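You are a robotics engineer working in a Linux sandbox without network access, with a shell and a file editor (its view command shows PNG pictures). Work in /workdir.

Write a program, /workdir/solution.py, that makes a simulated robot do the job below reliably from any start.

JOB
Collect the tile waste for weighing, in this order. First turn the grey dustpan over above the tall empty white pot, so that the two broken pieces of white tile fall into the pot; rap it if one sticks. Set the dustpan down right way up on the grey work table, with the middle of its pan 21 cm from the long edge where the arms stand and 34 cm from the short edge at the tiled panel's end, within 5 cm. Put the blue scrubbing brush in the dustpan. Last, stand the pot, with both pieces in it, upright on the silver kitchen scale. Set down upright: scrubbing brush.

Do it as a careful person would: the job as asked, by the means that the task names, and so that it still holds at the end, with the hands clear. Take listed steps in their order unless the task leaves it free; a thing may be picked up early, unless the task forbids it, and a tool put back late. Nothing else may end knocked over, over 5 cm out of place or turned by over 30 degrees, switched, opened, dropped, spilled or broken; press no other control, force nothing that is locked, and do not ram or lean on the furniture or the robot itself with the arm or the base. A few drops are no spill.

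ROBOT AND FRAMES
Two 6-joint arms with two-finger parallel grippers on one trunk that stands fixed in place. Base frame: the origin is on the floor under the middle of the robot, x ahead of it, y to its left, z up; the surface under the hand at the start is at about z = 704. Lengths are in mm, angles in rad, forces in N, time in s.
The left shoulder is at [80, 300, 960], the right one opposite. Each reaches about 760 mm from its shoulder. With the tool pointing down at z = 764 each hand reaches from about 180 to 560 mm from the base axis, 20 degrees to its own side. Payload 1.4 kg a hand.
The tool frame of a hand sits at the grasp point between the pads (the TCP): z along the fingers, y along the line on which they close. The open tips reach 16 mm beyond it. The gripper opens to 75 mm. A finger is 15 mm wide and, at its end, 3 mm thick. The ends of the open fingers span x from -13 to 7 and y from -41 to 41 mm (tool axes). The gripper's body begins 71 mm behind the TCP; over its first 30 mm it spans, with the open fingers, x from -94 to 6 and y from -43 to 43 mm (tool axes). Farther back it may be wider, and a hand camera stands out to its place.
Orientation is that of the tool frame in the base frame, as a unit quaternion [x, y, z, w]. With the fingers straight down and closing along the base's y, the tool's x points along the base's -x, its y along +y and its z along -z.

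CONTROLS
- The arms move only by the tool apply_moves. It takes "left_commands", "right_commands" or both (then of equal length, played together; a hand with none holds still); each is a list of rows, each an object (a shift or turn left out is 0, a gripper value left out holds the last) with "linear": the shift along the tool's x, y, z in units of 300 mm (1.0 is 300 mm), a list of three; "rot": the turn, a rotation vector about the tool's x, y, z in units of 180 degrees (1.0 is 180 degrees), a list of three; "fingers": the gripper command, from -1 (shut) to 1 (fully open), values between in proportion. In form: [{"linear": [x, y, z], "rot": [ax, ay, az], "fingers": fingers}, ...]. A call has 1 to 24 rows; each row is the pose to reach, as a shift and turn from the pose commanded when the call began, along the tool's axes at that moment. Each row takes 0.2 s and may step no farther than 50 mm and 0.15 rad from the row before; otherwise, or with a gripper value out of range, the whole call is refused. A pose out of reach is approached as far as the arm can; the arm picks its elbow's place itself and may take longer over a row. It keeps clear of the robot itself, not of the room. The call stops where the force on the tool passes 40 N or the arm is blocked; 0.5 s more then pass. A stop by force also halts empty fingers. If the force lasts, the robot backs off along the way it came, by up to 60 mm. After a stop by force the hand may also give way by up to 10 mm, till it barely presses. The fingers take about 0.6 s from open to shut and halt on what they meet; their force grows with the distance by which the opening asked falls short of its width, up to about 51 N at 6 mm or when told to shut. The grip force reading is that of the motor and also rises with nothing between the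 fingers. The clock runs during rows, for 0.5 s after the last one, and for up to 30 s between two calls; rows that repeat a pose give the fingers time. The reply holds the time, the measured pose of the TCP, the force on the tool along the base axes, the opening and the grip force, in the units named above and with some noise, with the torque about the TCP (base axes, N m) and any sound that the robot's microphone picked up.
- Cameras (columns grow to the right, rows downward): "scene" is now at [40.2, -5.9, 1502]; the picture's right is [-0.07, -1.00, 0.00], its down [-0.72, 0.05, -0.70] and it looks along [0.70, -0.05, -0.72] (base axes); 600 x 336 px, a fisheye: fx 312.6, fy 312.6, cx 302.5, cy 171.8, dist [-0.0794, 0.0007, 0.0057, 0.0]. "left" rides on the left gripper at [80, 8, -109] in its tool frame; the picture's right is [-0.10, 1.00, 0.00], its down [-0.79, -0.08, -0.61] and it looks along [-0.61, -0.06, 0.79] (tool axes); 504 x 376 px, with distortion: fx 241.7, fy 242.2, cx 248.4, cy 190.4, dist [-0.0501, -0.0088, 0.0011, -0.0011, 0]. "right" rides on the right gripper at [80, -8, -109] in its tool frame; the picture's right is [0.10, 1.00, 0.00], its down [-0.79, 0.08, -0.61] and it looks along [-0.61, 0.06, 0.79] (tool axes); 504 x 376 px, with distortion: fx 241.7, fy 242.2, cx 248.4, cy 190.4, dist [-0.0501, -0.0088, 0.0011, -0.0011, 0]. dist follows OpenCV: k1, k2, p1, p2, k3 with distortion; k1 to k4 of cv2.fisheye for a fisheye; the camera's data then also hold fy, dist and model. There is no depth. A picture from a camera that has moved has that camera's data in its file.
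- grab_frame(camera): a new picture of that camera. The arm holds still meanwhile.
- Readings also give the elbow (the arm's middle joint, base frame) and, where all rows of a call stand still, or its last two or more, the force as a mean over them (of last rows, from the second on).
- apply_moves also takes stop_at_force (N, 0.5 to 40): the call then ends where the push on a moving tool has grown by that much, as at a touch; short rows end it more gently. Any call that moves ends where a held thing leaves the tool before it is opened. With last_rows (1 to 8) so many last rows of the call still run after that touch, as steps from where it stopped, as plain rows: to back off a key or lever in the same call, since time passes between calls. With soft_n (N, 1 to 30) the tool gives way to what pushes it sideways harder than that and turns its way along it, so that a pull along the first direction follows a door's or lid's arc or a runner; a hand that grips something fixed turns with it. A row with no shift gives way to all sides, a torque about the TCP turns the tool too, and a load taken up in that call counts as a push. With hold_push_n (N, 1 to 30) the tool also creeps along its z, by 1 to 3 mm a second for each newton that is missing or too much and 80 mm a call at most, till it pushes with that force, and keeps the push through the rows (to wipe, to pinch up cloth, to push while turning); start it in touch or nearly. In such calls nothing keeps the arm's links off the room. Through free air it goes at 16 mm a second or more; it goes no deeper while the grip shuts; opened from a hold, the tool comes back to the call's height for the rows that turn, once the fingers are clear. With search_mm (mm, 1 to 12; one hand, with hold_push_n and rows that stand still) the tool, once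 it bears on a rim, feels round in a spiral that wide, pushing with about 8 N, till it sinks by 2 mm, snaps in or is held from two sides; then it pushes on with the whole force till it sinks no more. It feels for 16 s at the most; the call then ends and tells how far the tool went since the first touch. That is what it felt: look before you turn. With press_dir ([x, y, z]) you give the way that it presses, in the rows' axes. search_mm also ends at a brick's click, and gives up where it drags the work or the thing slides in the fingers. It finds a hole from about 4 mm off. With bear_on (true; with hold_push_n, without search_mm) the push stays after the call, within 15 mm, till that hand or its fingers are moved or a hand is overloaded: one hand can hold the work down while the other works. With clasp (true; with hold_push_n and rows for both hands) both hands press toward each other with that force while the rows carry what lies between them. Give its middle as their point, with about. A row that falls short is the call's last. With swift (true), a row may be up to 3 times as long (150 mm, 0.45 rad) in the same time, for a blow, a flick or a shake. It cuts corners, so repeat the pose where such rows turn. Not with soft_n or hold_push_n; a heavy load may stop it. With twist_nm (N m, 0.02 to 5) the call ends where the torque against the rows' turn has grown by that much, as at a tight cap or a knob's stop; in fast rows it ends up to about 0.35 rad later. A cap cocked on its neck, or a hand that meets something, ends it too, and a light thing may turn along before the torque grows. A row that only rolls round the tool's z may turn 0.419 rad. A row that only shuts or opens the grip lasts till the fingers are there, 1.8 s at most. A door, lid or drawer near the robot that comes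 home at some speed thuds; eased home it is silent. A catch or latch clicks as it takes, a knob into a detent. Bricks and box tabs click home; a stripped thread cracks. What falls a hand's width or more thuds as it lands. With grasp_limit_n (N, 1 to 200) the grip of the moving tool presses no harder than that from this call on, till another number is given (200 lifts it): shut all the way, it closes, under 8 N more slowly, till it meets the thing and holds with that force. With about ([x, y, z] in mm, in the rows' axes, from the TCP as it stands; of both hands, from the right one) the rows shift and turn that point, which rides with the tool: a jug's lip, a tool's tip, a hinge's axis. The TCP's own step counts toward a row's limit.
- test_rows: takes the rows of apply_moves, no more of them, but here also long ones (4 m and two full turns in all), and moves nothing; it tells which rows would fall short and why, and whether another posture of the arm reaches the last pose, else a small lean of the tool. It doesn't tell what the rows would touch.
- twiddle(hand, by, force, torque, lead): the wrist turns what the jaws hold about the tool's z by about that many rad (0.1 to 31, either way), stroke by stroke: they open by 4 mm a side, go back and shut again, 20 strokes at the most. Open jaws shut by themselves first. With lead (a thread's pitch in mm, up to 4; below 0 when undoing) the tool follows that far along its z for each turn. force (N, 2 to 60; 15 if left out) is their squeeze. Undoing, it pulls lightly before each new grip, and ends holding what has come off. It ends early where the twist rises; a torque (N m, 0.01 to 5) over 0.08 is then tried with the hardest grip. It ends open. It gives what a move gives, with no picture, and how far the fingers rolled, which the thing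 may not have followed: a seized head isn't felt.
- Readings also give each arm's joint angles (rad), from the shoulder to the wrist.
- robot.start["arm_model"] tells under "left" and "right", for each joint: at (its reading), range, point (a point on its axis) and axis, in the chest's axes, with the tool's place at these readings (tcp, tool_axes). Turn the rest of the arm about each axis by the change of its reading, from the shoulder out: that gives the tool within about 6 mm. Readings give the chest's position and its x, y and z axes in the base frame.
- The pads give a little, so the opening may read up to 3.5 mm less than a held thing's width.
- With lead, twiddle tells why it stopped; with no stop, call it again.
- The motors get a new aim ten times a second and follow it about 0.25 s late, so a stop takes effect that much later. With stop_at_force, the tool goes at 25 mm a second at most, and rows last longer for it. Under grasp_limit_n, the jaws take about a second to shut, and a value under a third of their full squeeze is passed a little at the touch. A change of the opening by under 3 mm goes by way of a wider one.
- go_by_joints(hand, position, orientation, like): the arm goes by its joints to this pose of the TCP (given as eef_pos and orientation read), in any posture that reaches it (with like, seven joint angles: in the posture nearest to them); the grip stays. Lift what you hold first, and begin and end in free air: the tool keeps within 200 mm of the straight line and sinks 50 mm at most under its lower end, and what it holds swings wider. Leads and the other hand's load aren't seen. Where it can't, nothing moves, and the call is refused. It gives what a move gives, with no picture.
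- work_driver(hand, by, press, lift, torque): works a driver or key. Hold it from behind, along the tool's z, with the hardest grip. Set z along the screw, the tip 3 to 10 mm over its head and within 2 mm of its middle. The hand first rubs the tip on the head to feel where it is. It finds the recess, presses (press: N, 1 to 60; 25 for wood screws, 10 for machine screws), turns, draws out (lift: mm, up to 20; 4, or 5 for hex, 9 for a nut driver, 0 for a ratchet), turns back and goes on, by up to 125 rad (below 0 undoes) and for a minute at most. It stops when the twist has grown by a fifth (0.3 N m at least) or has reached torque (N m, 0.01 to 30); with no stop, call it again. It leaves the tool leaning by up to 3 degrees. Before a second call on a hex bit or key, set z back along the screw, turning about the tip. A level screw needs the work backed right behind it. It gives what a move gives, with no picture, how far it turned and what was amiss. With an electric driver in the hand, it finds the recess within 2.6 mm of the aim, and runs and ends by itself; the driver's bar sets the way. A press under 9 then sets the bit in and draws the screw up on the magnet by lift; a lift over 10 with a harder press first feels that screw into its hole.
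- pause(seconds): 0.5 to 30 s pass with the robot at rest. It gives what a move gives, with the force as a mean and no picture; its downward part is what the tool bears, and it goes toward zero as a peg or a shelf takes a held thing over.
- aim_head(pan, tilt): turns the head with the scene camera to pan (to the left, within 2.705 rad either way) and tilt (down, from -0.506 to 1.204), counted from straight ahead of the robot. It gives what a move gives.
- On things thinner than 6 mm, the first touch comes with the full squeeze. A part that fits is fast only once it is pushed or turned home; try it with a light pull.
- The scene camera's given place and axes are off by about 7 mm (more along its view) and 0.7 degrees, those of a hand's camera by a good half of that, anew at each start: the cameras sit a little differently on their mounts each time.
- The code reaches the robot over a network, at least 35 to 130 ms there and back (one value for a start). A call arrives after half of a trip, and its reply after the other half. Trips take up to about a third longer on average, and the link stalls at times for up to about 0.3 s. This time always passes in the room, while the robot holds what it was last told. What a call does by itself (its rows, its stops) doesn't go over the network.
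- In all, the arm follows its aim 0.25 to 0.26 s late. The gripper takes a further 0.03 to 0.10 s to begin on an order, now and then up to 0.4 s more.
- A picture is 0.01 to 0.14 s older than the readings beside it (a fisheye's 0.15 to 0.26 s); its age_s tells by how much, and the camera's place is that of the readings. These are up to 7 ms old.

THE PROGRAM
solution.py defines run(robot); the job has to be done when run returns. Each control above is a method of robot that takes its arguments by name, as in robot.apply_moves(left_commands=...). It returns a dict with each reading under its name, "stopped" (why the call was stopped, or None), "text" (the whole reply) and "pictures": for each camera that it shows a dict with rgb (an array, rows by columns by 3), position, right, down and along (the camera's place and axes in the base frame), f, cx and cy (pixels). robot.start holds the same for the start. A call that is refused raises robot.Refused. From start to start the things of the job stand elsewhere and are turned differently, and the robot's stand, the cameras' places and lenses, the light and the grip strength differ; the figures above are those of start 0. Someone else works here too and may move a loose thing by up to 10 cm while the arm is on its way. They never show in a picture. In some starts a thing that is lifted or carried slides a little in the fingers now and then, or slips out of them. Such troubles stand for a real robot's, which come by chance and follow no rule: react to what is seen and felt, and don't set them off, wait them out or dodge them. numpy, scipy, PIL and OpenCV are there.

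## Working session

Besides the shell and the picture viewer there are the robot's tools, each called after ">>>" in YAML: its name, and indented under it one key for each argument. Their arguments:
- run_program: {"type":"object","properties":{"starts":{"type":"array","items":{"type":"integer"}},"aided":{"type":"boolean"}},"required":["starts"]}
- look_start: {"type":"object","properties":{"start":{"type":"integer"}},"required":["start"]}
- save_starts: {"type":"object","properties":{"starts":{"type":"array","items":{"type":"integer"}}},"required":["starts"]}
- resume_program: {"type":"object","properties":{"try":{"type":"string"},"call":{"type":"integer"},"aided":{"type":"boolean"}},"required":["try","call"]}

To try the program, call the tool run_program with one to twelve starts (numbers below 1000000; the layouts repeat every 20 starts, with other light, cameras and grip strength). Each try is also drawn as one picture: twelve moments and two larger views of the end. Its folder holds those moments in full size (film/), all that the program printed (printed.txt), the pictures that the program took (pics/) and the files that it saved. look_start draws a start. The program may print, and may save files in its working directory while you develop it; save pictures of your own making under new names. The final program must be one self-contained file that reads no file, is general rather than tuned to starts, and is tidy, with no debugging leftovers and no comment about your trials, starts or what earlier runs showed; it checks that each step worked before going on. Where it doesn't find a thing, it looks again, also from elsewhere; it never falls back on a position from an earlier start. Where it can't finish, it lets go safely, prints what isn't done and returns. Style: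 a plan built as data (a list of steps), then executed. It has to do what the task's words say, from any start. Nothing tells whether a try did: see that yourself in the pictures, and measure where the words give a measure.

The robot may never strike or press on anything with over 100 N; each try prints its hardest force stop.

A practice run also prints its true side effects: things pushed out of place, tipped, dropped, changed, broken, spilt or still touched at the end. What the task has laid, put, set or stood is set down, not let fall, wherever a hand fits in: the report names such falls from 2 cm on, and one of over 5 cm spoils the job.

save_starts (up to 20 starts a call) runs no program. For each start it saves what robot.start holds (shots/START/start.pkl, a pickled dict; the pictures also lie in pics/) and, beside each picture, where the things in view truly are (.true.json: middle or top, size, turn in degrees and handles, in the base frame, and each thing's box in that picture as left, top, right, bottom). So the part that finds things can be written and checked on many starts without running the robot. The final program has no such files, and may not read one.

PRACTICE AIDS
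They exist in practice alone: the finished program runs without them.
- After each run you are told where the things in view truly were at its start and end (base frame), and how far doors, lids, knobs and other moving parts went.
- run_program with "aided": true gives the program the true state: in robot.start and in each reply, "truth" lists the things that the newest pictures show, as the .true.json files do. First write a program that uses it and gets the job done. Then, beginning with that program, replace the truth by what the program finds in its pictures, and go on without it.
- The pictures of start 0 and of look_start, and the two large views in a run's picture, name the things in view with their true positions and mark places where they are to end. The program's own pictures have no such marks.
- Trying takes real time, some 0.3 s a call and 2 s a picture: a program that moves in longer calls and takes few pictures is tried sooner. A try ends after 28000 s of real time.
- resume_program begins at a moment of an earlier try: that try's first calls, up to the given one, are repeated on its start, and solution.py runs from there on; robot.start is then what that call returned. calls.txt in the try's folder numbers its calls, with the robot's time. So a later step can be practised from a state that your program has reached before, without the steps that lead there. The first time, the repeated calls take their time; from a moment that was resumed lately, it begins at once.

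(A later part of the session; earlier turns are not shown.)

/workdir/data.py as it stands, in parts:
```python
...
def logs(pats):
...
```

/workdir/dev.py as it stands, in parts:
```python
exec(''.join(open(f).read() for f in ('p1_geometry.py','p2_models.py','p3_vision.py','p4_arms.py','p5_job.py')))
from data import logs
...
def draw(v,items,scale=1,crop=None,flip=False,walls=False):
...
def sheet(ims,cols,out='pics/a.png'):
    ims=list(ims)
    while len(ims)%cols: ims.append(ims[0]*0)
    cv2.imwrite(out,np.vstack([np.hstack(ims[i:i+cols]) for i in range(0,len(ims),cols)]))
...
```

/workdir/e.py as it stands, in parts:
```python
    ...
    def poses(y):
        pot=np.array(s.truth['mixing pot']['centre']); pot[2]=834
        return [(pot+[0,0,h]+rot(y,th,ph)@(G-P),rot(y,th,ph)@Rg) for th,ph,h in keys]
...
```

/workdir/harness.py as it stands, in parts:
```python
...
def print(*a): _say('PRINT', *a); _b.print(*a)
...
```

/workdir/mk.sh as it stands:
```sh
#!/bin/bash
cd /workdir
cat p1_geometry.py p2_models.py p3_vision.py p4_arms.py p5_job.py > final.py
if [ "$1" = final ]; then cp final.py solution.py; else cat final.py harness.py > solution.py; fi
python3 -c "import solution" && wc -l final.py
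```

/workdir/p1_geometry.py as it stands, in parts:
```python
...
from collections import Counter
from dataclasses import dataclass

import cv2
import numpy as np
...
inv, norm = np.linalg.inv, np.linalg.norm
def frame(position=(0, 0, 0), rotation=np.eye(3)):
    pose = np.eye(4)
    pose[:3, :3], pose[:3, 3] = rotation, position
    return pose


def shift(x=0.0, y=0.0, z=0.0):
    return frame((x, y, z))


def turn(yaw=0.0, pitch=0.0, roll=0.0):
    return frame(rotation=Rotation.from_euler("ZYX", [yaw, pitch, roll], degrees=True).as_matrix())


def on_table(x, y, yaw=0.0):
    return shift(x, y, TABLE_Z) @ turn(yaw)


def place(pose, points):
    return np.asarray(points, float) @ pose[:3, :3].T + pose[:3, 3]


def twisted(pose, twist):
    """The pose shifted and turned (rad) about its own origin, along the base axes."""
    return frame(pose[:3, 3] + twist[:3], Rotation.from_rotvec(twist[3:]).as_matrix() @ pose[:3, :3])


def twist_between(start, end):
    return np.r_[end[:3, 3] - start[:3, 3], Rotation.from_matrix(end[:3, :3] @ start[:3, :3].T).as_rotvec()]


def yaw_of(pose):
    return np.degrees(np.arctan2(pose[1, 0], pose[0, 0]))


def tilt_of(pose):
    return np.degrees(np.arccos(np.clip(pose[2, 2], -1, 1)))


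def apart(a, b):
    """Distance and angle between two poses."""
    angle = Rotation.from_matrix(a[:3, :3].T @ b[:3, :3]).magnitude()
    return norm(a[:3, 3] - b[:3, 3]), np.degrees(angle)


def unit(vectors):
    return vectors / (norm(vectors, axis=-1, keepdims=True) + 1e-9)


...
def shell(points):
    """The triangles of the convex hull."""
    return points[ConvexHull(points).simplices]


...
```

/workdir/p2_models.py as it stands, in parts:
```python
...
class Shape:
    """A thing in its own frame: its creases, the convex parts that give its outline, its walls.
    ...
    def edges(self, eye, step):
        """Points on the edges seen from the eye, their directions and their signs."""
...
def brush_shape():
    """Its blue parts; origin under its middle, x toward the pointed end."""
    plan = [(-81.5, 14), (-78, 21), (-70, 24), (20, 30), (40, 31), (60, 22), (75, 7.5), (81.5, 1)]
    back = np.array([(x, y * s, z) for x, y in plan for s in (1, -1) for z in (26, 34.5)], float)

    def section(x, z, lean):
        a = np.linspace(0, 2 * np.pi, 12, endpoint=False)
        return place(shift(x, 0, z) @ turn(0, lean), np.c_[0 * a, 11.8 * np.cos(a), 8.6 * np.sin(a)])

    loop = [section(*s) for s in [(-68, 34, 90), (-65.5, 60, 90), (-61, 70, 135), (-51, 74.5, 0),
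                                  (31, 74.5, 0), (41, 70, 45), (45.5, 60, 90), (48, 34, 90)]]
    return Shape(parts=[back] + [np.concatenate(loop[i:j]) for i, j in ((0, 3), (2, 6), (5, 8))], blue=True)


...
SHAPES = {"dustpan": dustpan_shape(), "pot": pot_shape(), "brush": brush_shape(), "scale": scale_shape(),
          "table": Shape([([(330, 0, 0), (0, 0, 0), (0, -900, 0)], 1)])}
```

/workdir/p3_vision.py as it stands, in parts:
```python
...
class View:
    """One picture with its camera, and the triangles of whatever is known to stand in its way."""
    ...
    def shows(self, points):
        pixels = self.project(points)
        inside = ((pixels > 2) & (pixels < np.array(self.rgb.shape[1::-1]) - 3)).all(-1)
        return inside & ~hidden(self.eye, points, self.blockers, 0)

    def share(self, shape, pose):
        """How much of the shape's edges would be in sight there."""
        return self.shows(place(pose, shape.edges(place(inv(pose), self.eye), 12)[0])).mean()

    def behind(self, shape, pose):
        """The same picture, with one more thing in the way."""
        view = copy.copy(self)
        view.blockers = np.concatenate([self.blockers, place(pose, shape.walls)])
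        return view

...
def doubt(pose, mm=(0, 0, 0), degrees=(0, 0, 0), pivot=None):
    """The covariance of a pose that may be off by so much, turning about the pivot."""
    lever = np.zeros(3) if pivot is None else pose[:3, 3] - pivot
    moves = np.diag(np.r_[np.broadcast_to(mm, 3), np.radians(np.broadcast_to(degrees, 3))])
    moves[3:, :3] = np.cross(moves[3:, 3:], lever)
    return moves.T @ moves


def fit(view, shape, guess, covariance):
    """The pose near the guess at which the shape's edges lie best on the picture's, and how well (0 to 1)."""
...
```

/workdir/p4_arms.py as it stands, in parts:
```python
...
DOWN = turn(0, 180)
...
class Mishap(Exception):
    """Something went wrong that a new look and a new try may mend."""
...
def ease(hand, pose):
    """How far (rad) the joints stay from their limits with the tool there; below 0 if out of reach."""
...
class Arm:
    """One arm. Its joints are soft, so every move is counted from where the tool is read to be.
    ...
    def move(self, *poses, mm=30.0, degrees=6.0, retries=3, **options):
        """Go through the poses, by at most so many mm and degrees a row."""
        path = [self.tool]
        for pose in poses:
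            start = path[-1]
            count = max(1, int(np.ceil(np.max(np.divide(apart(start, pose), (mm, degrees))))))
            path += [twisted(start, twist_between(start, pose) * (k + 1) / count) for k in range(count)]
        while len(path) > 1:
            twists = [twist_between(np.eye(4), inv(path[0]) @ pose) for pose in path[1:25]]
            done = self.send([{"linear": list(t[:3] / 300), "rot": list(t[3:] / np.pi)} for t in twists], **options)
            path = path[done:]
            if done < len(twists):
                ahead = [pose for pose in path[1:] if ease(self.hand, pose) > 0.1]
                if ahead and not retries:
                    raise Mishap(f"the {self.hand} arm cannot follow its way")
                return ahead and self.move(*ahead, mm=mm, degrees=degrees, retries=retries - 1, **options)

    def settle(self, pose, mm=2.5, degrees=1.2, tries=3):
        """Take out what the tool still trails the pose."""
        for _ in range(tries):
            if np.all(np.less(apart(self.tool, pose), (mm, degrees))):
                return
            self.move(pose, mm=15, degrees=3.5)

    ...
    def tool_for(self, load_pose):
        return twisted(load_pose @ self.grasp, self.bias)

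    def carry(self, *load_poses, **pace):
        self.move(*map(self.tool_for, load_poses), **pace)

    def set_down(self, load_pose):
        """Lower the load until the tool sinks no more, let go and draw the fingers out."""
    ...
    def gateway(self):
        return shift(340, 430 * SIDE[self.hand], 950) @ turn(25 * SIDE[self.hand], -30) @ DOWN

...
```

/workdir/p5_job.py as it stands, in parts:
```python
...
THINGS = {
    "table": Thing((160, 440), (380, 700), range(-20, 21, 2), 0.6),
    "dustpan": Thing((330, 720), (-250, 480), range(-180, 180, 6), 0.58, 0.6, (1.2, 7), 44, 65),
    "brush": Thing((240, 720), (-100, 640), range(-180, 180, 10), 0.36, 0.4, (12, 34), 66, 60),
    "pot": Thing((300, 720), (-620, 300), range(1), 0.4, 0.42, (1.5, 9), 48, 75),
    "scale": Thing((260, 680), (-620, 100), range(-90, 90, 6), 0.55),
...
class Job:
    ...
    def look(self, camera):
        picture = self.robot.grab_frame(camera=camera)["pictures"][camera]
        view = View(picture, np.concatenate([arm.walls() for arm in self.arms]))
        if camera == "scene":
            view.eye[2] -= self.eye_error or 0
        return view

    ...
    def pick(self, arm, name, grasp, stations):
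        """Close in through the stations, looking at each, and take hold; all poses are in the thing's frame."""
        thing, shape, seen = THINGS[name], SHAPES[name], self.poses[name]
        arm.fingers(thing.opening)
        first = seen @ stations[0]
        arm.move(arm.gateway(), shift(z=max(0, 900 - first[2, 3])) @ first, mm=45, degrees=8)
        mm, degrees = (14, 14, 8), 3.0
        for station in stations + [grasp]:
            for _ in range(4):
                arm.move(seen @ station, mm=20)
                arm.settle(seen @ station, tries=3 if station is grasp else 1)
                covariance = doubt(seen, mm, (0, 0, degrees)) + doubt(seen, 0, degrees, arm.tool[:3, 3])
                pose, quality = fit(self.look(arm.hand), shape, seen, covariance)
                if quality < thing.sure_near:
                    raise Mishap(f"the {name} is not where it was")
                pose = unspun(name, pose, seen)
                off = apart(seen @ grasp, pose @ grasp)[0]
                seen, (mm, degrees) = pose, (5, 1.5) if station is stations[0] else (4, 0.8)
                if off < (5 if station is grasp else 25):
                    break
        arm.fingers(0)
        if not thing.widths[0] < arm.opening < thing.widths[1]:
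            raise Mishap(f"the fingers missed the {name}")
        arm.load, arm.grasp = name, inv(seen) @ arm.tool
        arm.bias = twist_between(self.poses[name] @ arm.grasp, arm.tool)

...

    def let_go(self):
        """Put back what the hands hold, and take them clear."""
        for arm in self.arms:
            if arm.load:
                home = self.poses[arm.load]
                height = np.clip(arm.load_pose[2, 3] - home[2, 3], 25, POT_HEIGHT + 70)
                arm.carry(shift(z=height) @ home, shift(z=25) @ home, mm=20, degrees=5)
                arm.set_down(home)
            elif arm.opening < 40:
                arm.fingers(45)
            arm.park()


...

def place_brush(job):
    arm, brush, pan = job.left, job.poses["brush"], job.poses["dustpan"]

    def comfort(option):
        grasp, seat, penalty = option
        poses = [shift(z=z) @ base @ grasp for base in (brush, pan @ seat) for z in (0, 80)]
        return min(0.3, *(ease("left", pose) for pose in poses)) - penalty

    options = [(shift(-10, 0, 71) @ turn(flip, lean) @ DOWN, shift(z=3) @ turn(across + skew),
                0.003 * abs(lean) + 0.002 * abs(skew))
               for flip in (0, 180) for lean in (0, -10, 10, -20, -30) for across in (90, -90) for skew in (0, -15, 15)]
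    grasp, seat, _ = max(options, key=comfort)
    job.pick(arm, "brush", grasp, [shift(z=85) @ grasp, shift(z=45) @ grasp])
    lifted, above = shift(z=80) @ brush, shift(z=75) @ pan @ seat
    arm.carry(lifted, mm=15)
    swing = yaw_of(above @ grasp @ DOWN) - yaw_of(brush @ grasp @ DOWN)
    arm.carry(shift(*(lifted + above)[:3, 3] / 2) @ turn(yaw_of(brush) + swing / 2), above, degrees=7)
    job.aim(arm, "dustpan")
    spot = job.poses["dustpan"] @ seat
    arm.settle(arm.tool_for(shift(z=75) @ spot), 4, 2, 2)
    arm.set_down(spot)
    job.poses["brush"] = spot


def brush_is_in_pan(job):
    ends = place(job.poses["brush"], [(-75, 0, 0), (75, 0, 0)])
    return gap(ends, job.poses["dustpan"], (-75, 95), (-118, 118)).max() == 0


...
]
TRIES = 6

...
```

```bash
cd /workdir; grep "place_brush\|fit brush\|PRINT\|find brush" runs/026_start121/full.txt | sed 's/ustpan.*brush/brush/; s/| tri.*//; s/| quad.*//; s/place_brush.//' | cut -c1-250 | sed -n '8,42p'; echo ...;  grep "place_brush\|fit brush\|PRINT\|find brush" runs/026_start121/full.txt | sed 's/ustpan.*brush/brush/; s/| tri.*//; s/| quad.*//; s/place_brush.//' | cut -c1-250 | tail -16
```

```text
  PIC 20 left pick brush [520 443 746] t0 
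    fit brush q 0.79 sh 1.00 [516 441.2 703.5] [112.9 -1.9 -0.1] moved [1.8 1.9 -3.6] 2.9
 146.1 l pick/move 3 [521.4 429.4 820.6] [113 8.5 -0.3] w 65.6 F [-5 -2 2] lag [-2 -4 -8 0 1 -1] ease 0.47 0.48 
  PIC 21 left pick brush [520 443 746] t0 
    fit brush q 0.74 sh 1.00 [517.6 439.6 703.2] [112.4 -2.1 -0.2] moved [1.6 -1.7 -0.3] 0.5
 147.6 l pick/move 3 [522.1 427.7 773.6] [112.4 8 -0.1] w 65.6 F [-1 1 1] lag [-3 -4 -8 0 1 -1] ease 0.51 0.51 
  PIC 22 left pick brush [520 443 746] t0 
    fit brush q 0.72 sh 1.00 [518.9 439.5 702.5] [112.5 -2.2 -0.1] moved [1.3 -0.1 -0.8] 0.2
 149.3 l pick/fingers 2 [521.4 427.6 772.5] [112.2 8 0.2] w 25.0 F [-2 -1 3] lag [-2 -4 -7 0 1 -1] ease 0.51 0.51 
 151.1 l carry/move 6 [517.5 425.7 838.7] [112.5 7.9 1.6] w 0.0 F [1 1 -2] lag [3 -3 7 1 -1 -1] ease 0.37 0.37 
PRINT Trouble: the brush left the fingers.
    find brush (array([509.2, 426.1, 705.3]), 92) [0.76, 0.33, 0.22, 0.17, 0.12]
 165.9 l pick/fingers 2 [231 577.6 984 ] [60 -31.2 -0.3] w 66.2 F [-1 -2 -2] lag [1 0 -1 0 -0 -0] ease 0.79 0.79 
 170.6 l pick/move 20 [508.7 417.8 903.2] [-86.9 9.6 0.5] w 66.2 F [-5 0 -0] lag [1 -3 -4 0 0 -1] ease 0.30 0.30 
 171.8 l pick/move 3 [511.9 416.9 865.3] [-87.2 9.8 0.3] w 66.2 F [-0 1 2] lag [-1 -4 -8 1 1 -1] ease 0.42 0.43 
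 172.6 l pick/settle/move 1 [508.5 416.2 857.7] [-88 9.8 -0.4] w 66.2 F [2 1 1] lag [-0 -4 -4 1 0 -1] ease 0.42 0.43 
  PIC 24 left pick brush [513 429 746] t0 
    fit brush q 0.69 sh 1.00 [509.2 429.7 705.8] [89.8 -1.2 -0.7] moved [-0 3.6 0.5] 3.0
 174.0 l pick/move 2 [508.5 417.6 824.7] [-89.7 11.4 1.2] w 66.2 F [0 1 3] lag [-1 -4 -7 1 1 -1] ease 0.39 0.39 
 174.8 l pick/settle/move 1 [505.7 417.5 818.7] [-90.1 11.3 0.1] w 66.2 F [-4 -0 0] lag [0 -4 -4 0 0 -1] ease 0.39 0.38 
  PIC 25 left pick brush [513 429 746] t0 
    fit brush q 0.69 sh 1.00 [510.8 428.9 705.6] [89.8 -1 -0.8] moved [1.6 -0.8 -0.2] 0.3
 176.2 l pick/move 3 [511.8 418.1 779.7] [-90.1 11.4 1.1] w 66.2 F [0 0 1] lag [-2 -4 -8 0 0 -1] ease 0.39 0.38 
 177.0 l pick/settle/move 1 [510.1 417.7 775.8] [-90.3 11.2 0.8] w 66.2 F [-1 -0 2] lag [-2 -4 -7 -0 0 -1] ease 0.38 0.38 
  PIC 26 left pick brush [513 429 746] t0 
    fit brush q 0.66 sh 1.00 [513 429.3 703.6] [90 -1.1 -0.9] moved [2.3 0.4 -2 ] 0.3
 178.7 l pick/fingers 2 [510.9 418.3 775.3] [-90.2 11.1 1 ] w 25.6 F [-3 -1 1] lag [-3 -5 -6 -0 1 -1] ease 0.38 0.38 
 180.6 l carry/move 6 [503.1 416.3 838.1] [-91 10.5 -1.8] w 25.3 F [-2 -1 -6] lag [6 -2 11 1 -2 -0] ease 0.38 0.38 
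 182.6 l carry/move 24 [525.7 361.8 856.5] [-46 9.1 1.7] w 25.3 F [8 -1 0] lag [3 -7 1 0 -0 3] ease -0.01 -0.09 left hand out of reach, approached as far as the arm can: row 7 (row 7: joint 4 at its end (1 is at the shoulder); short by 6.0 mm and 0.0
 183.4 l carry/move/move 20 [522.4 358.4 851.5] [-43.1 9.1 1.6] w 25.3 F [-9 1 -2] lag [8 -12 5 0 -0 7] ease -0.00 -0.40 left hand out of reach, approached as far as the arm can: row 1 (row 1: joint 4 at its end (1 is at the shoulder); short by 5.0 m
PRINT Trouble: the left arm cannot follow its way.
    find brush (array([511.1, 433.3, 705.7]), 88) [0.75, 0.74, 0.22, 0.16, 0.16]
 208.2 l pick/fingers 2 [230.4 580.1 979.4] [60.1 -30.1 -1 ] w 66.2 F [-2 -2 -2] lag [-34 -104 6 -1 1 16] ease 0.78 0.57 
 213.0 l pick/move 21 [510.5 426.5 904.2] [-90.9 9.5 0.8] w 66.2 F [-9 -1 -1] lag [-3 -27 -1 -0 2 15] ease 0.33 0.16 
 214.2 l pick/move 3 [512.7 425.2 864.9] [-91.9 9.9 0.3] w 66.2 F [-0 0 2] lag [-5 -28 -4 -0 2 15] ease 0.33 0.30 
...
 334.9 l pick/move 3 [510.7 429.9 864.3] [-95.9 10.3 0.5] w 66.6 F [0 0 1] lag [31 -117 4 -1 4 75] ease 0.25 -2.05 
 335.7 l pick/settle/move 1 [506.5 429.3 858.1] [-96 10.1 -0.6] w 66.6 F [-5 -0 0] lag [35 -120 7 -1 3 75] ease 0.25 -1.99 
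  PIC 40 left pick brush [512 440 746] t0 
    fit brush q 0.72 sh 1.00 [507.7 440.8 706 ] [82 -0.6 -0.2] moved [-1.5 1.3 1.6] 2.4
 337.0 l pick/move 2 [506.9 430.9 821.8] [-98 10.8 0.4] w 66.6 F [4 0 -1] lag [32 -123 7 -1 3 75] ease 0.21 -1.58 
  PIC 41 left pick brush [512 440 746] t0 
    fit brush q 0.67 sh 1.00 [509.6 441.5 705.3] [82.4 -0.6 -0.4] moved [1.9 0.7 -0.7] 0.5
 338.5 l pick/move 3 [509.6 430.4 778.1] [-97.9 10.7 0.5] w 66.6 F [0 0 2] lag [29 -124 5 -1 3 76] ease 0.21 -1.28 
 339.3 l pick/settle/move 1 [506.7 430.8 775.3] [-97.4 10.7 0.5] w 66.6 F [3 0 1] lag [30 -126 6 -1 3 76] ease 0.22 -1.24 
  PIC 42 left pick brush [512 440 746] t0 
    fit brush q 0.63 sh 1.00 [511.5 441.4 703.3] [82.4 -0.7 -0.6] moved [1.9 -0.1 -2 ] 0.2
 340.9 l pick/fingers 2 [507.6 430.6 774.8] [-97.5 10.7 0.7] w 25.4 F [0 -0 2] lag [30 -126 7 -1 4 76] ease 0.22 -1.24 
 342.7 l carry/move 6 [499.1 429.3 838.5] [-97.9 10 -1.9] w 26.5 F [-0 0 -2] lag [41 -121 23 1 2 76] ease 0.22 -1.87 
 343.9 l carry/move 24 [509.9 419.3 855.9] [-88.1 10.4 0.8] w 0.0 F [1 -1 -0] lag [0 0 0 0 0 0] ease 0.41 0.41 stopped in row 3 (left hand): the held thing left the tool; the commanded pose is now the measured one
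PRINT Trouble: the brush left the fingers.
PRINT Not done: put the brush in the dustpan; stand the pot on the scale
```

```bash
cd /workdir; cat > ed.py <<'E'
def sub(f, a, b):
    s = open(f).read(); assert s.count(a) == 1, (f, a, s.count(a)); open(f, 'w').write(s.replace(a, b))
def cut(f, a, b, new):
    s = open(f).read(); i = s.index(a); j = s.index(b, i + 1) if b else len(s); open(f, 'w').write(s[:i] + new + s[j:])
E
python3 - <<'E'
from ed import *
sub('p1_geometry.py', '''def unit(vectors):''', '''def route(poses, mm, degrees):
    """The way through the poses, in steps of at most so many mm and degrees."""
    path = poses[:1]
    for start, end in zip(poses, poses[1:]):
        count = max(1, int(np.ceil(np.max(np.divide(apart(start, end), (mm, degrees))))))
        step = twist_between(start, end) / count
        path += [twisted(start, step * (k + 1)) for k in range(count)]
    return path


def unit(vectors):''')
cut('p4_arms.py', "        path = [self.tool]\n", "        while len(path) > 1:", "        path = route([self.tool, *poses], mm, degrees)\n")
sub('p2_models.py', '''    return Shape(parts=[back] + [np.concatenate(loop[i:j]) for i, j in ((0, 3), (2, 6), (5, 8))], blue=True)''',
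'''    parts = [back] + [np.concatenate(loop[i:j]) for i, j in ((0, 3), (2, 6), (5, 8))]
    return Shape(parts=parts, walls=[shell(part) for part in parts + [back * (1.1, 1.25, 4) - (0, 0, 104)]], blue=True)''')
sub('p3_vision.py', '''        """How much of the shape's edges would be in sight there."""
        return self.shows(place(pose, shape.edges(place(inv(pose), self.eye), 12)[0])).mean()''',
'''        """How much of the shape's edges would be in sight there; 0 if too little to go by."""
        seen = self.shows(place(pose, shape.edges(place(inv(pose), self.eye), 12)[0]))
        return seen.mean() * (seen.sum() >= 16)''')
sub('p5_job.py', '''    def let_go(self):''', '''    def aim_near(self, arm, target):
        """See with the hand's camera how the load lies in the fingers, and where the thing beneath it is."""
        view, tool = self.look(arm.hand), arm.tool
        guess = tool @ inv(arm.grasp)
        load, quality = fit(view, SHAPES[arm.load], guess, doubt(guess, 5, 4, tool[:3, 3]))
        if quality < THINGS[arm.load].sure_near:
            raise Mishap(f"the {arm.load} has shifted in the fingers")
        guess = tool @ inv(twisted(tool, -arm.bias)) @ self.poses[target]
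        covariance = doubt(guess, (14, 14, 7), 3.5, tool[:3, 3])
        pose, quality = fit(view.behind(SHAPES[arm.load], load), SHAPES[target], guess, covariance)
        if quality < THINGS[target].sure_near:
            raise Mishap(f"the {target} is not where it was")
        arm.grasp, arm.bias = inv(load) @ tool, twist_between(self.poses[target] @ inv(pose) @ tool, tool)

    def let_go(self):''')
cut('p5_job.py', 'def place_brush(job):', 'def brush_is_in_pan', '''def brush_way(brush, grasp, spot):
    """The tool's poses from one place of the brush over the pan's wall to the other, turning the way the wrist can."""
    start, end = shift(z=80) @ brush @ grasp, shift(z=75) @ spot @ grasp
    swing = yaw_of(end @ DOWN) - yaw_of(start @ DOWN)
    middle = shift(*(start + end)[:3, 3] / 2) @ turn(swing / 2) @ frame(rotation=start[:3, :3])
    return [brush @ grasp, start, middle, end, spot @ grasp]


def best_brush_way(brush, pan):
    """The grasp and the place in the pan that the left arm finds easiest."""
    options = []
    for flip, lean, yaw in product((0, 180), range(-30, 31, 10), (90, -90, 75, -75, 105, -105, 60, -60, 120, -120)):
        grasp, spot = shift(-10, 0, 71) @ turn(flip, lean) @ DOWN, pan @ shift(z=3) @ turn(yaw)
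        way = brush_way(brush, grasp, spot)
        comfort = min(0.25, *(ease("left", pose) for pose in route(way, 80, 25)))
        fuss = 0.003 * abs(lean) + 0.002 * abs(abs(yaw) - 90) + 0.001 * apart(way[1], way[2])[1]
        options.append((comfort - fuss, grasp, spot))
    return max(options, key=lambda option: option[0])[1:]


def place_brush(job):
    arm, brush = job.left, job.poses["brush"]
    grasp, spot = best_brush_way(brush, job.poses["dustpan"])
    job.pick(arm, "brush", grasp, [shift(z=85) @ grasp, shift(z=45) @ grasp])
    way = [pose @ inv(grasp) for pose in brush_way(brush, grasp, spot)]
    arm.carry(way[1], mm=15)
    arm.carry(*way[2:4], degrees=7)
    job.aim_near(arm, "dustpan")
    arm.settle(arm.tool_for(shift(z=65) @ spot), 4, 2, 2)
    arm.set_down(spot)
    job.poses["brush"] = spot


''')
sub('p1_geometry.py', "from dataclasses import dataclass\n", "from dataclasses import dataclass\nfrom itertools import product\n")
E
./mk.sh; cat > x3.py <<'E'
from dev import *
rng=np.random.default_rng(1); out=[]
t=time.time()
for i in range(120):
    tx,ty=rng.choice([380,430,480]),rng.choice([-120,-70,-20])
    pan=on_table(tx+75,ty+265); b=on_table(tx+rng.uniform(-100,170),ty+rng.uniform(440,590),rng.uniform(-180,180))
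    g,s=best_brush_way(b,pan); way=brush_way(b,g,s)
    e=min(ease('left',p) for p in route(way,30,7))
    A=Arm(None,'left',{}); first=b@shift(z=85)@g
    e2=min(ease('left',p) for p in route([A.gateway(),shift(z=max(0,900-first[2,3]))@first,first],45,8))
    last=shift(z=60)@way[-1]
    e3=min(ease('left',p) for p in route([last,shift(z=900-last[2,3])@last,A.gateway()],45,8))
    out.append((e,e2,e3,*b[:2,3],yaw_of(b),*pan[:2,3],yaw_of(s),tilt_of(g@DOWN)))
print((time.time()-t)/120)
out=np.array(out); np.set_printoptions(precision=2)
print(out[np.argsort(out[:,:3].min(1))][:25])
E
python3 x3.py
```

```text
940 final.py
0.6843627949555715
[[  -1.43   -1.82    0.29  640.77  423.69  119.89  555.    145.     90.     30.  ]
 [  -1.27   -1.81    0.27  596.61  430.9   -72.07  505.    195.    -90.      0.  ]
 [  -0.87   -1.37   -0.99  591.97  414.25   96.76  555.    195.     90.     10.  ]
 [  -0.71   -1.16   -1.08  608.69  338.67   84.09  555.    145.     75.     20.  ]
 [  -0.65   -1.03    0.26  646.82  433.75  -50.48  555.    145.    -90.     30.  ]
 [  -0.55   -0.93   -0.66  575.69  501.18  -80.32  555.    245.    -90.     30.  ]
 [  -0.31   -0.82   -0.83  641.88  397.41 -138.29  555.    145.   -105.     30.  ]
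 [  -0.59   -0.59    0.16  635.12  491.87  172.62  555.    195.     90.     20.  ]
 [  -0.     -0.48    0.25  538.47  513.12  106.76  455.    195.     90.     10.  ]
 [  -0.02   -0.41    0.33  578.15  544.02  138.79  505.    245.     90.     30.  ]
 [   0.29   -0.28    0.32  546.78  503.23  146.1   505.    195.     90.     20.  ]
 [   0.34   -0.25    0.08  596.64  348.7  -150.64  555.    145.    105.     20.  ]
 [   0.36   -0.22    0.08  590.22  361.68  148.57  555.    145.    105.     20.  ]
 [   0.26   -0.16    0.03  555.68  510.98 -167.74  555.    245.     90.     20.  ]
 [   0.24   -0.14    0.02  640.19  442.58   -6.4   555.    245.    -90.     30.  ]
 [   0.41   -0.13    0.32  586.63  391.62  161.51  505.    195.     90.     20.  ]
 [   0.24    0.66   -0.1   528.59  403.61   -0.36  555.    145.    -90.     20.  ]
 [   0.24    0.67   -0.1   475.4   401.5   -26.05  555.    145.    -90.     20.  ]
 [   0.24    0.38   -0.1   592.88  365.48  -16.74  555.    145.    -90.     20.  ]
 [   0.17   -0.08   -0.06  549.28  349.51  -92.34  555.    145.    -90.      0.  ]
 [   0.23   -0.07    0.1   580.01  370.31 -121.58  505.    195.    -90.     20.  ]
 [   0.25    0.61   -0.06  586.04  424.68 -133.68  555.    145.   -120.     30.  ]
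 [   0.2     0.16   -0.04  482.87  427.22    1.37  555.    195.     90.      0.  ]
 [   0.26    0.49    0.    548.24  444.77 -166.69  555.    195.     90.     20.  ]
 [   0.25    0.01    0.29  539.67  516.94  -79.64  455.    245.    -90.     20.  ]]
```

```bash
cd /workdir; python3 - <<'E'
from ed import *
cut('p5_job.py', '    for flip, lean, yaw in product(', '    return max(options, key=lambda option: option[0])[1:]', '''    for flip, lean, roll, yaw in product((0, 180), range(-30, 31, 15), (0, -12, 12, -24, 24), range(-150, 151, 20)):
        grasp, spot = shift(-10, 0, 71) @ turn(flip, lean, roll) @ DOWN, pan @ shift(z=3) @ turn(yaw)
        way = brush_way(brush, grasp, spot)
        if 45 < abs(yaw) < 135 and ease("left", way[0]) > -1:
            comfort = min(0.25, *(ease("left", pose) for pose in route(way[1:], 80, 25)))
            fuss = 0.002 * abs(lean) + 0.005 * abs(roll) + 0.0015 * abs(abs(yaw) - 90) + 0.001 * apart(way[1], way[2])[1]
            options.append((comfort - fuss, grasp, spot))
''')
sub('p5_job.py', "900 - first[2, 3]", "860 - first[2, 3]")
E
./mk.sh; sed -i 's/900-first/860-first/; s/tilt_of(g@DOWN)/*Rotation.from_matrix((g@DOWN)[:3,:3]).as_euler("ZYX",degrees=True)[1:]/; s/\[:25\]/[:14]/' x3.py; echo 'print(np.unique(np.abs(out[:,-1]).round(),return_counts=True), np.unique(np.abs(out[:,-2]).round(),return_counts=True))' >> x3.py; python3 x3.py
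```

```text
941 final.py
1.800553055604299
[[   0.2     0.32   -0.04  482.87  427.22    1.37  555.    195.     90.     -0.      0.  ]
 [   0.2     0.5    -0.04  404.86  464.76   41.9   555.    195.     90.     -0.      0.  ]
 [   0.23    0.51    0.02  395.09  477.84   21.78  555.    245.     90.     -0.      0.  ]
 [   0.24    0.33    0.02  445.67  458.53 -153.65  555.    245.    -90.     -0.      0.  ]
 [   0.24    0.35    0.02  396.93  543.82 -120.78  555.    245.    -90.     -0.      0.  ]
 [   0.24    0.36    0.02  640.19  442.58   -6.4   555.    245.    -90.    -30.      0.  ]
 [   0.28    0.42    0.05  548.02  437.51 -139.26  555.    245.   -110.    -15.      0.  ]
 [   0.26    0.28    0.05  500.95  377.06   81.11  505.    145.     90.     -0.      0.  ]
 [   0.26    0.29    0.05  522.83  464.63   94.6   505.    145.     90.     -0.      0.  ]
 [   0.26    0.5     0.06  433.28  435.61  -38.26  555.    245.   -110.     -0.      0.  ]
 [   0.26    0.4     0.06  471.22  439.83  -40.78  555.    245.   -110.     -0.      0.  ]
 [   0.33    0.43    0.06  548.24  444.77 -166.69  555.    195.    110.    -15.      0.  ]
 [   0.27    0.52    0.06  576.13  550.21 -162.19  555.    245.     90.    -30.      0.  ]
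 [   0.27    0.89    0.06  555.68  510.98 -167.74  555.    245.     90.    -30.      0.  ]]
(array([ 0., 12., 24.]), array([107,  11,   2])) (array([ 0., 15., 30.]), array([78, 22, 20]))
```

```bash
cd /workdir; python3 - <<'E'
from ed import *
cut('p5_job.py', '    for flip, lean, roll, yaw in product(', '    return max(options, key=lambda option: option[0])[1:]', '''    for flip, lean, roll in product((0, 180), range(-30, 31, 15), range(-24, 25, 12)):
        grasp = shift(-10, 0, 71) @ turn(flip, lean, roll) @ DOWN
        for across, skew in product((90, -90), range(-32, 33, 16)):
            spot = pan @ shift(6, 0, 3) @ turn(across + skew)
            way = brush_way(brush, grasp, spot)[1:]
            comfort = min(0.25, *(ease("left", pose) for pose in route(way, 80, 25)))
            fuss = 0.002 * (abs(lean) + abs(skew)) + 0.005 * abs(roll) + 0.001 * apart(*way[:2])[1]
            options.append((comfort - fuss, grasp, spot))
''')
sub('p5_job.py', "TRIES = 6", "TRIES = 8")
E
./mk.sh
```

```text
942 final.py
```

>>> run_program:
  starts: [119,121,123,124]
  aided: true

```text
start 119: the program ran to its end; ended at 179 s after 112 calls; force stops 0; side effects: none; picture: runs/027_start119/film.png
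truly, at the start (base frame, mm): dustpan middle [410.0, 100.0, 736.0], turned 0.0 degrees; mixing pot middle [400.0, -128.0, 769.0], turned -98.0 degrees; broken tile piece middle [518.0, 57.0, 714.0], turned -90.0 degrees; broken tile piece middle [430.0, 65.0, 711.0], turned -90.0 degrees; work table front strip top [380.0, -70.0, 704.0], turned -90.0 degrees; scrubbing brush middle [326.0, 437.0, 746.0], turned -144.0 degrees; dustpan top [448.0, 100.0, 709.0], turned 0.0 degrees; kitchen scale pan top [366.0, -370.0, 722.0], turned -90.0 degrees; kitchen scale middle [348.0, -370.0, 713.0], turned -90.0 degrees; rubber mallet middle [568.0, -280.0, 733.0], turned -87.0 degrees; kitchen scale tare button middle [262.0, -425.0, 723.0], slid to -0.0 (shut 0.0, open 2.0); tiling sponge middle [630.0, 425.0, 727.0]; notched spreader middle [600.0, -624.0, 739.0], turned -86.0 degrees
truly, at the end (base frame, mm): dustpan middle [421.0, 194.0, 736.0], turned -1.0 degrees; mixing pot middle [373.0, -375.0, 787.0], turned -144.0 degrees; broken tile piece middle [378.0, -388.0, 730.0], turned 178.0 degrees; work table front strip top [380.0, -70.0, 704.0], turned -90.0 degrees; scrubbing brush middle [464.0, 194.0, 750.0], turned -91.0 degrees; dustpan top [459.0, 194.0, 709.0], turned -1.0 degrees; lifter lever middle [359.0, -740.0, 766.0], turned to 48.0 degrees (shut 48.0, open 0.0); suction lifter middle [380.0, -740.0, 760.0], turned -90.0 degrees; kitchen scale middle [348.0, -370.0, 713.0], turned -90.0 degrees; notched spreader middle [600.0, -624.0, 739.0], turned -86.0 degrees
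truly, parts that move: kitchen scale tare button slides from 0 (shut) to 2 (open) mm: -0 at the start, -0 to -0 on the way, -0 at the end; lifter lever turns from 48 (shut) to 0 (open) degrees: 48 at the start, 48 to 48 on the way, 48 at the end
Trouble: the brush is not where it was.
Done.

start 121: the program ran to its end; ended at 204 s after 125 calls; force stops 0; side effects: none; picture: runs/027_start121/film.png
truly, at the start (base frame, mm): dustpan middle [542.0, 70.0, 736.0], turned 0.0 degrees; mixing pot middle [516.0, -196.0, 769.0], turned -126.0 degrees; broken tile piece middle [650.0, 27.0, 714.0], turned -90.0 degrees; broken tile piece middle [562.0, 35.0, 711.0], turned -90.0 degrees; work table front strip top [480.0, -70.0, 704.0], turned -90.0 degrees; scrubbing brush middle [520.0, 443.0, 746.0], turned 116.0 degrees; dustpan top [580.0, 70.0, 709.0], turned 0.0 degrees; kitchen scale pan top [498.0, -400.0, 722.0], turned -90.0 degrees; kitchen scale middle [480.0, -400.0, 713.0], turned -90.0 degrees; kitchen scale tare button middle [394.0, -455.0, 723.0], slid to -0.0 (shut 0.0, open 2.0); rubber mallet middle [700.0, -310.0, 733.0], turned -87.0 degrees; tiling sponge middle [730.0, 425.0, 727.0]
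truly, at the end (base frame, mm): dustpan middle [521.0, 189.0, 736.0], turned 0.0 degrees; mixing pot middle [506.0, -406.0, 787.0], turned -162.0 degrees; work table front strip top [480.0, -70.0, 704.0], turned -90.0 degrees; scrubbing brush middle [562.0, 190.0, 750.0], turned 90.0 degrees; dustpan top [558.0, 189.0, 709.0], turned 0.0 degrees; kitchen scale pan top [498.0, -400.0, 722.0], turned -90.0 degrees; kitchen scale tare button middle [394.0, -455.0, 723.0], slid to -0.0 (shut 0.0, open 2.0); lifter lever middle [459.0, -740.0, 766.0], turned to 48.0 degrees (shut 48.0, open 0.0); suction lifter middle [480.0, -740.0, 760.0], turned -90.0 degrees; kitchen scale middle [480.0, -400.0, 713.0], turned -90.0 degrees
truly, parts that move: kitchen scale tare button slides from 0 (shut) to 2 (open) mm: -0 at the start, -0 to -0 on the way, -0 at the end; lifter lever turns from 48 (shut) to 0 (open) degrees: 48 at the start, 48 to 48 on the way, 48 at the end
Done.

start 123: the program ran to its end; ended at 291 s after 182 calls; force stops 0; side effects: none; picture: runs/027_start123/film.png
truly, at the start (base frame, mm): dustpan middle [542.0, 15.0, 736.0], turned 0.0 degrees; mixing pot middle [500.0, -222.0, 769.0], turned 32.0 degrees; broken tile piece middle [650.0, -28.0, 714.0], turned -90.0 degrees; broken tile piece middle [562.0, -20.0, 711.0], turned -90.0 degrees; work table front strip top [480.0, -120.0, 704.0], turned -90.0 degrees; scrubbing brush middle [478.0, 392.0, 746.0], turned -26.0 degrees; dustpan top [580.0, 15.0, 709.0], turned 0.0 degrees; kitchen scale pan top [498.0, -455.0, 722.0], turned -90.0 degrees; kitchen scale middle [480.0, -455.0, 713.0], turned -90.0 degrees; kitchen scale tare button middle [394.0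, -510.0, 723.0], slid to -0.0 (shut 0.0, open 2.0); tiling sponge middle [730.0, 375.0, 727.0]; rubber mallet middle [700.0, -365.0, 733.0], turned -87.0 degrees
truly, at the end (base frame, mm): dustpan middle [521.0, 141.0, 736.0], turned -1.0 degrees; mixing pot middle [518.0, -467.0, 787.0], turned -15.0 degrees; work table front strip top [480.0, -120.0, 704.0], turned -90.0 degrees; scrubbing brush middle [582.0, 135.0, 750.0], turned -75.0 degrees; dustpan top [558.0, 140.0, 709.0], turned -1.0 degrees; kitchen scale pan top [498.0, -455.0, 722.0], turned -90.0 degrees; kitchen scale tare button middle [394.0, -510.0, 723.0], slid to -0.0 (shut 0.0, open 2.0); kitchen scale middle [480.0, -455.0, 713.0], turned -90.0 degrees; lifter lever middle [459.0, -790.0, 766.0], turned to 48.0 degrees (shut 48.0, open 0.0); suction lifter middle [480.0, -790.0, 760.0], turned -90.0 degrees
truly, parts that move: kitchen scale tare button slides from 0 (shut) to 2 (open) mm: -0 at the start, -0 to -0 on the way, -0 at the end; lifter lever turns from 48 (shut) to 0 (open) degrees: 48 at the start, 48 to 48 on the way, 48 at the end
Trouble: the dustpan is not where it was.
Trouble: the dustpan is not where it was.
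Done.

start 124: the program ran to its end; ended at 162 s after 98 calls; force stops 0; side effects: none; picture: runs/027_start124/film.png
truly, at the start (base frame, mm): dustpan middle [476.0, 150.0, 736.0], turned 0.0 degrees; mixing pot middle [442.0, -82.0, 769.0], turned 146.0 degrees; broken tile piece middle [584.0, 107.0, 714.0], turned -90.0 degrees; broken tile piece middle [496.0, 115.0, 711.0], turned -90.0 degrees; work table front strip top [380.0, -20.0, 704.0], turned -90.0 degrees; scrubbing brush middle [354.0, 495.0, 746.0], turned 179.0 degrees; dustpan top [514.0, 150.0, 709.0], turned 0.0 degrees; kitchen scale pan top [432.0, -320.0, 722.0], turned -90.0 degrees; kitchen scale middle [414.0, -320.0, 713.0], turned -90.0 degrees; kitchen scale tare button middle [328.0, -375.0, 723.0], slid to -0.0 (shut 0.0, open 2.0); rubber mallet middle [634.0, -230.0, 733.0], turned -87.0 degrees; tiling sponge middle [630.0, 475.0, 727.0]; notched spreader middle [600.0, -574.0, 739.0], turned -86.0 degrees; lifter lever middle [359.0, -690.0, 766.0], turned to 48.0 degrees (shut 48.0, open 0.0); suction lifter middle [380.0, -690.0, 760.0], turned -90.0 degrees
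truly, at the end (base frame, mm): dustpan middle [417.0, 242.0, 736.0], turned 0.0 degrees; mixing pot middle [440.0, -324.0, 787.0], turned 101.0 degrees; work table front strip top [380.0, -20.0, 704.0], turned -90.0 degrees; scrubbing brush middle [459.0, 246.0, 750.0], turned -92.0 degrees; dustpan top [455.0, 242.0, 709.0], turned 0.0 degrees; lifter lever middle [359.0, -690.0, 766.0], turned to 48.0 degrees (shut 48.0, open 0.0); suction lifter middle [380.0, -690.0, 760.0], turned -90.0 degrees; grout float middle [380.0, -870.0, 739.0], turned -98.0 degrees; kitchen scale middle [414.0, -320.0, 713.0], turned -90.0 degrees; notched spreader middle [600.0, -574.0, 739.0], turned -86.0 degrees
truly, parts that move: kitchen scale tare button slides from 0 (shut) to 2 (open) mm: -0 at the start, -0 to -0 on the way, -0 at the end; lifter lever turns from 48 (shut) to 0 (open) degrees: 48 at the start, 48 to 48 on the way, 48 at the end
Done.
```

```bash
cd /workdir; python3 chk.py 027; grep -A2 "PIC.*aim_near" runs/027*/full.txt | sed 's/ustpan.*brush/brush/; s/| tri.*//; s/| quad.*//; s/.*start//' | cut -c1-150; cat > x4.py <<'E'
from dev import *
ims=[]
for e in logs(['027*']):
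    if 'aim_near' in e['tag']:
        v=View(e['pic'],e['blockers']); 
        f=e['fits']; v2=v.behind(SHAPES['brush'],f[0][3])
        a=draw(v,[('brush',f[0][3],(0,0,255))]); b=draw(v2,[('dustpan',f[1][3],(0,255,0)),('dustpan',f[1][1],(255,0,255))])
        m=(b!=v.rgb[:,:,::-1].astype('u1')).any(2); a[m]=b[m]; ims.append(a)
sheet(ims,3)
E
python3 x4.py
```

```text
027_start119 in in pan[ 9. -6.] br[ 5.  0. 41.]t0 pot[ 7. -5. 65.] q 0.67 0.52 0.03 0.88 reach 0 | brush is not where it was. Done.
027_start121 in in pan[  8. -11.] br[ 4.  1. 41.]t0 pot[ 8. -6. 65.] q 0.69 0.5 0.76 0.78 reach 0 | Done.
027_start123 in in pan[  8. -10.] br[24. -5. 41.]t0 pot[ 20. -12.  65.] q 0.44 0.47 0.55 0.7 reach 3 | dustpan is not where it was. dustpan is not where it was. Done.
027_start124 in in pan[ 5. -8.] br[ 4.  4. 41.]t0 pot[ 8. -4. 65.] q 0.69 0.46 0.64 0.87 reach 0 | Done.
119/full.txt:  PIC 23 left place_brush/aim_near brush [449 196 830] t2 
119/full.txt-    fit brush q 0.69 sh 0.54 [444 186.2 788.6] [-95.7 0.1 -4.4] moved [-0.6 -0.1 -0.1] 1.3
119/full.txt-    fit dustpan q 0.73 sh 0.55 [448.3 186.3 703.9] [-4.7 0.9 -0.7] moved [14.6 3.9 -4.1] 4.0
--
121/full.txt:  PIC 23 left place_brush/aim_near brush [564 185 833] t2 
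121/full.txt-    fit brush q 0.81 sh 0.52 [564.9 185.4 789.7] [87.6 -2.1 1.3] moved [-0.3 -0.6 -0 ] 1.2
121/full.txt-    fit dustpan q 0.69 sh 0.72 [553.9 192.2 704.6] [-2.8 -0.6 0.9] moved [1.8 8 4.6] 2.8
--
123/full.txt:  PIC 25 left place_brush/aim_near brush [561 178 812] t7 
123/full.txt-    fit brush q 0.78 sh 0.56 [592.8 167.3 794.8] [-88.6 5 6.9] moved [4.2 4.9 2 ] 3.1
123/full.txt-    fit dustpan q 0.44 sh 0.56 [585.1 116.6 691.8] [-4.4 -0.9 3 ] moved [13.7 -41.1 -4.7] 4.8
--
123/full.txt:  PIC 31 left place_brush/aim_near brush [559 167 816] t8 
123/full.txt-    fit brush q 0.63 sh 0.64 [587.2 154.4 795.8] [-94 6.5 6.1] moved [-2.8 4.4 3 ] 3.3
123/full.txt-    fit dustpan q 0.52 sh 0.48 [598.3 115.4 711.5] [-6.9 -5.9 -1.9] moved [23.6 -42.9 14.6] 11.2
--
123/full.txt:  PIC 37 left place_brush/aim_near brush [563 157 817] t4 
123/full.txt-    fit brush q 0.74 sh 0.63 [580.7 143.9 788.5] [-79.1 2.3 5.6] moved [-6.3 -0.2 -0.6] 1.7
123/full.txt-    fit dustpan q 0.68 sh 0.54 [580.4 128.4 714.3] [-5.3 -6.2 1.6] moved [6.2 -25.7 21.2] 4.8
--
124/full.txt:  PIC 18 left place_brush/aim_near brush [454 240 835] t1 
124/full.txt-    fit brush q 0.65 sh 0.46 [449.7 240.4 785.8] [-94.5 3.2 -2.9] moved [-1.7 1.6 1.9] 2.0
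124/full.txt-    fit dustpan q 0.73 sh 0.57 [443.7 246.6 696 ] [-3.1 -0.2 -0.2] moved [3.4 10.2 -2.9] 3.2
```

View /workdir/pics/a.png

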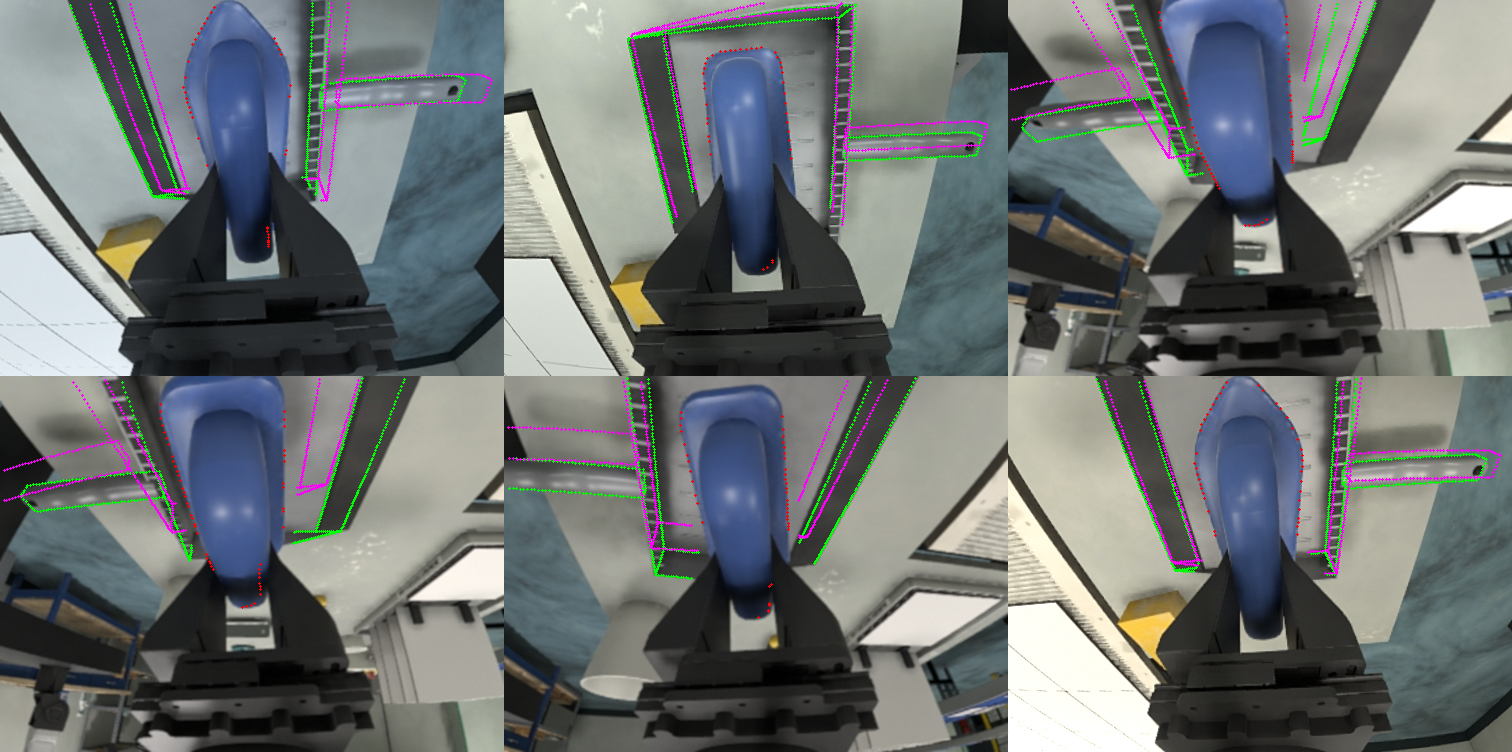

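```bash
cd /workdir; grep "place_brush\|fit brush\|PRINT\|find brush\|find dustpan" runs/027_start123/full.txt | sed 's/| ng pot[^|]*//; s/| tri.*//; s/| quad.*//; s/place_brush.//' | cut -c1-250 | sed -n '7,32p'
```

```text
    find brush (array([476.6, 405.5, 709.1]), -26) [0.82, 0.81, 0.18, 0.15, 0.1]
 145.4 l pick/fingers 2 [230.9 578.9 980.1] [59.9 -29.9 -0.8] w 66.5 F [-0 -1 -0] lag [25 -1 23 2 -2 -2] ease 0.78 0.75 
 148.6 l pick/move 12 [467.1 413.6 867.2] [-25.4 -30.2 0.3] w 66.5 F [-8 -3 -1] lag [23 -7 21 2 -1 -3] ease 1.00 0.93 
 149.4 l pick/move 1 [468 410.3 864.6] [-26.8 -30 -0.1] w 66.5 F [-3 -1 -0] lag [23 -7 21 2 -1 -2] ease 0.99 0.92 
  PIC 22 left pick ustpan [521 141 736] t0 | brush [478 392 746] t0 
    fit brush q 0.79 sh 0.72 [489.6 402.9 701.2] [-29.8 1.4 6.7] moved [13 -2.7 -7.9] 7.7
 150.9 l pick/move 3 [478.9 394.4 821.1] [-33.5 -28.7 7.5] w 66.5 F [0 1 4] lag [21 -6 17 2 -1 -2] ease 1.14 1.18 
 151.8 l pick/settle/move 1 [476.3 394.1 817 ] [-33.7 -28.3 7.5] w 66.5 F [-0 0 2] lag [21 -5 16 3 -1 -2] ease 1.13 1.20 
  PIC 23 left pick ustpan [521 141 736] t0 | brush [478 392 746] t0 
    fit brush q 0.75 sh 0.82 [489.4 397.1 703.9] [-29.8 2.5 6.1] moved [-0.1 -5.8 2.7] 1.2
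 153.2 l pick/move 3 [478.2 394.3 772.5] [-33.9 -27.4 7.3] w 66.5 F [-3 -0 2] lag [24 -4 19 2 -1 -2] ease 1.11 1.21 
 154.1 l pick/settle/move 1 [477.7 393 773.4] [-33.1 -27 6.8] w 66.5 F [-4 -0 0] lag [25 -3 20 2 -1 -2] ease 1.12 1.23 
 154.9 l pick/settle/move 1 [479.8 394 774 ] [-33.2 -27.2 7 ] w 66.5 F [-3 -1 2] lag [25 -3 21 2 -1 -2] ease 1.13 1.23 
  PIC 24 left pick ustpan [521 141 736] t0 | brush [478 392 746] t0 
    fit brush q 0.55 sh 0.97 [487.6 394.2 703.6] [-29.8 2.6 7.3] moved [-1.9 -2.9 -0.3] 1.1
 156.6 l pick/fingers 2 [480.6 394 774.4] [-33.5 -27.2 7.2] w 25.0 F [-3 -0 1] lag [24 -3 21 2 -1 -2] ease 1.13 1.23 
 158.5 l carry/move 6 [473.2 393.1 839.3] [-32.4 -25.8 5.2] w 25.0 F [-2 -1 -4] lag [30 -5 36 3 -4 -2] ease 1.08 1.01 
 161.2 l carry/move 10 [587.3 162 863.9] [-91 -22.2 4.8] w 25.0 F [-8 2 -1] lag [14 -27 14 3 1 -6] ease 0.11 -1.31 left hand out of reach, approached as far as the arm can: row 10 (row 10: the arm can't take that pose from this posture; short by 19.0
  PIC 25 left aim_near ustpan [521 141 736] t0 | brush [561 178 812] t7 
    fit brush q 0.78 sh 0.56 [592.8 167.3 794.8] [-88.6 5 6.9] moved [4.2 4.9 2 ] 3.1
PRINT Trouble: the dustpan is not where it was.
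    find dustpan (array([559 , 155.4, 704.5]), 0) [0.79, 0.78, 0.4, 0.39, 0.35]
    find brush (array([476.6, 404.2, 711.4]), -26) [0.84, 0.8, 0.16, 0.14, 0.1]
 183.7 l pick/fingers 2 [231.1 578.1 982.7] [60.1 -30.8 -0.5] w 66.1 F [-1 -2 -1] lag [64 5 32 2 -1 -6] ease 0.78 0.72 
 186.9 l pick/move 12 [465.6 413.9 871.7] [-25.4 -30.3 0.2] w 66.1 F [2 0 1] lag [50 -19 24 2 -0 -7] ease 0.99 0.83 
 187.7 l pick/move 1 [466.7 408.7 867.2] [-26.2 -30 -0.2] w 66.1 F [-3 -1 1] lag [50 -19 24 2 -1 -7] ease 0.99 0.83 
```

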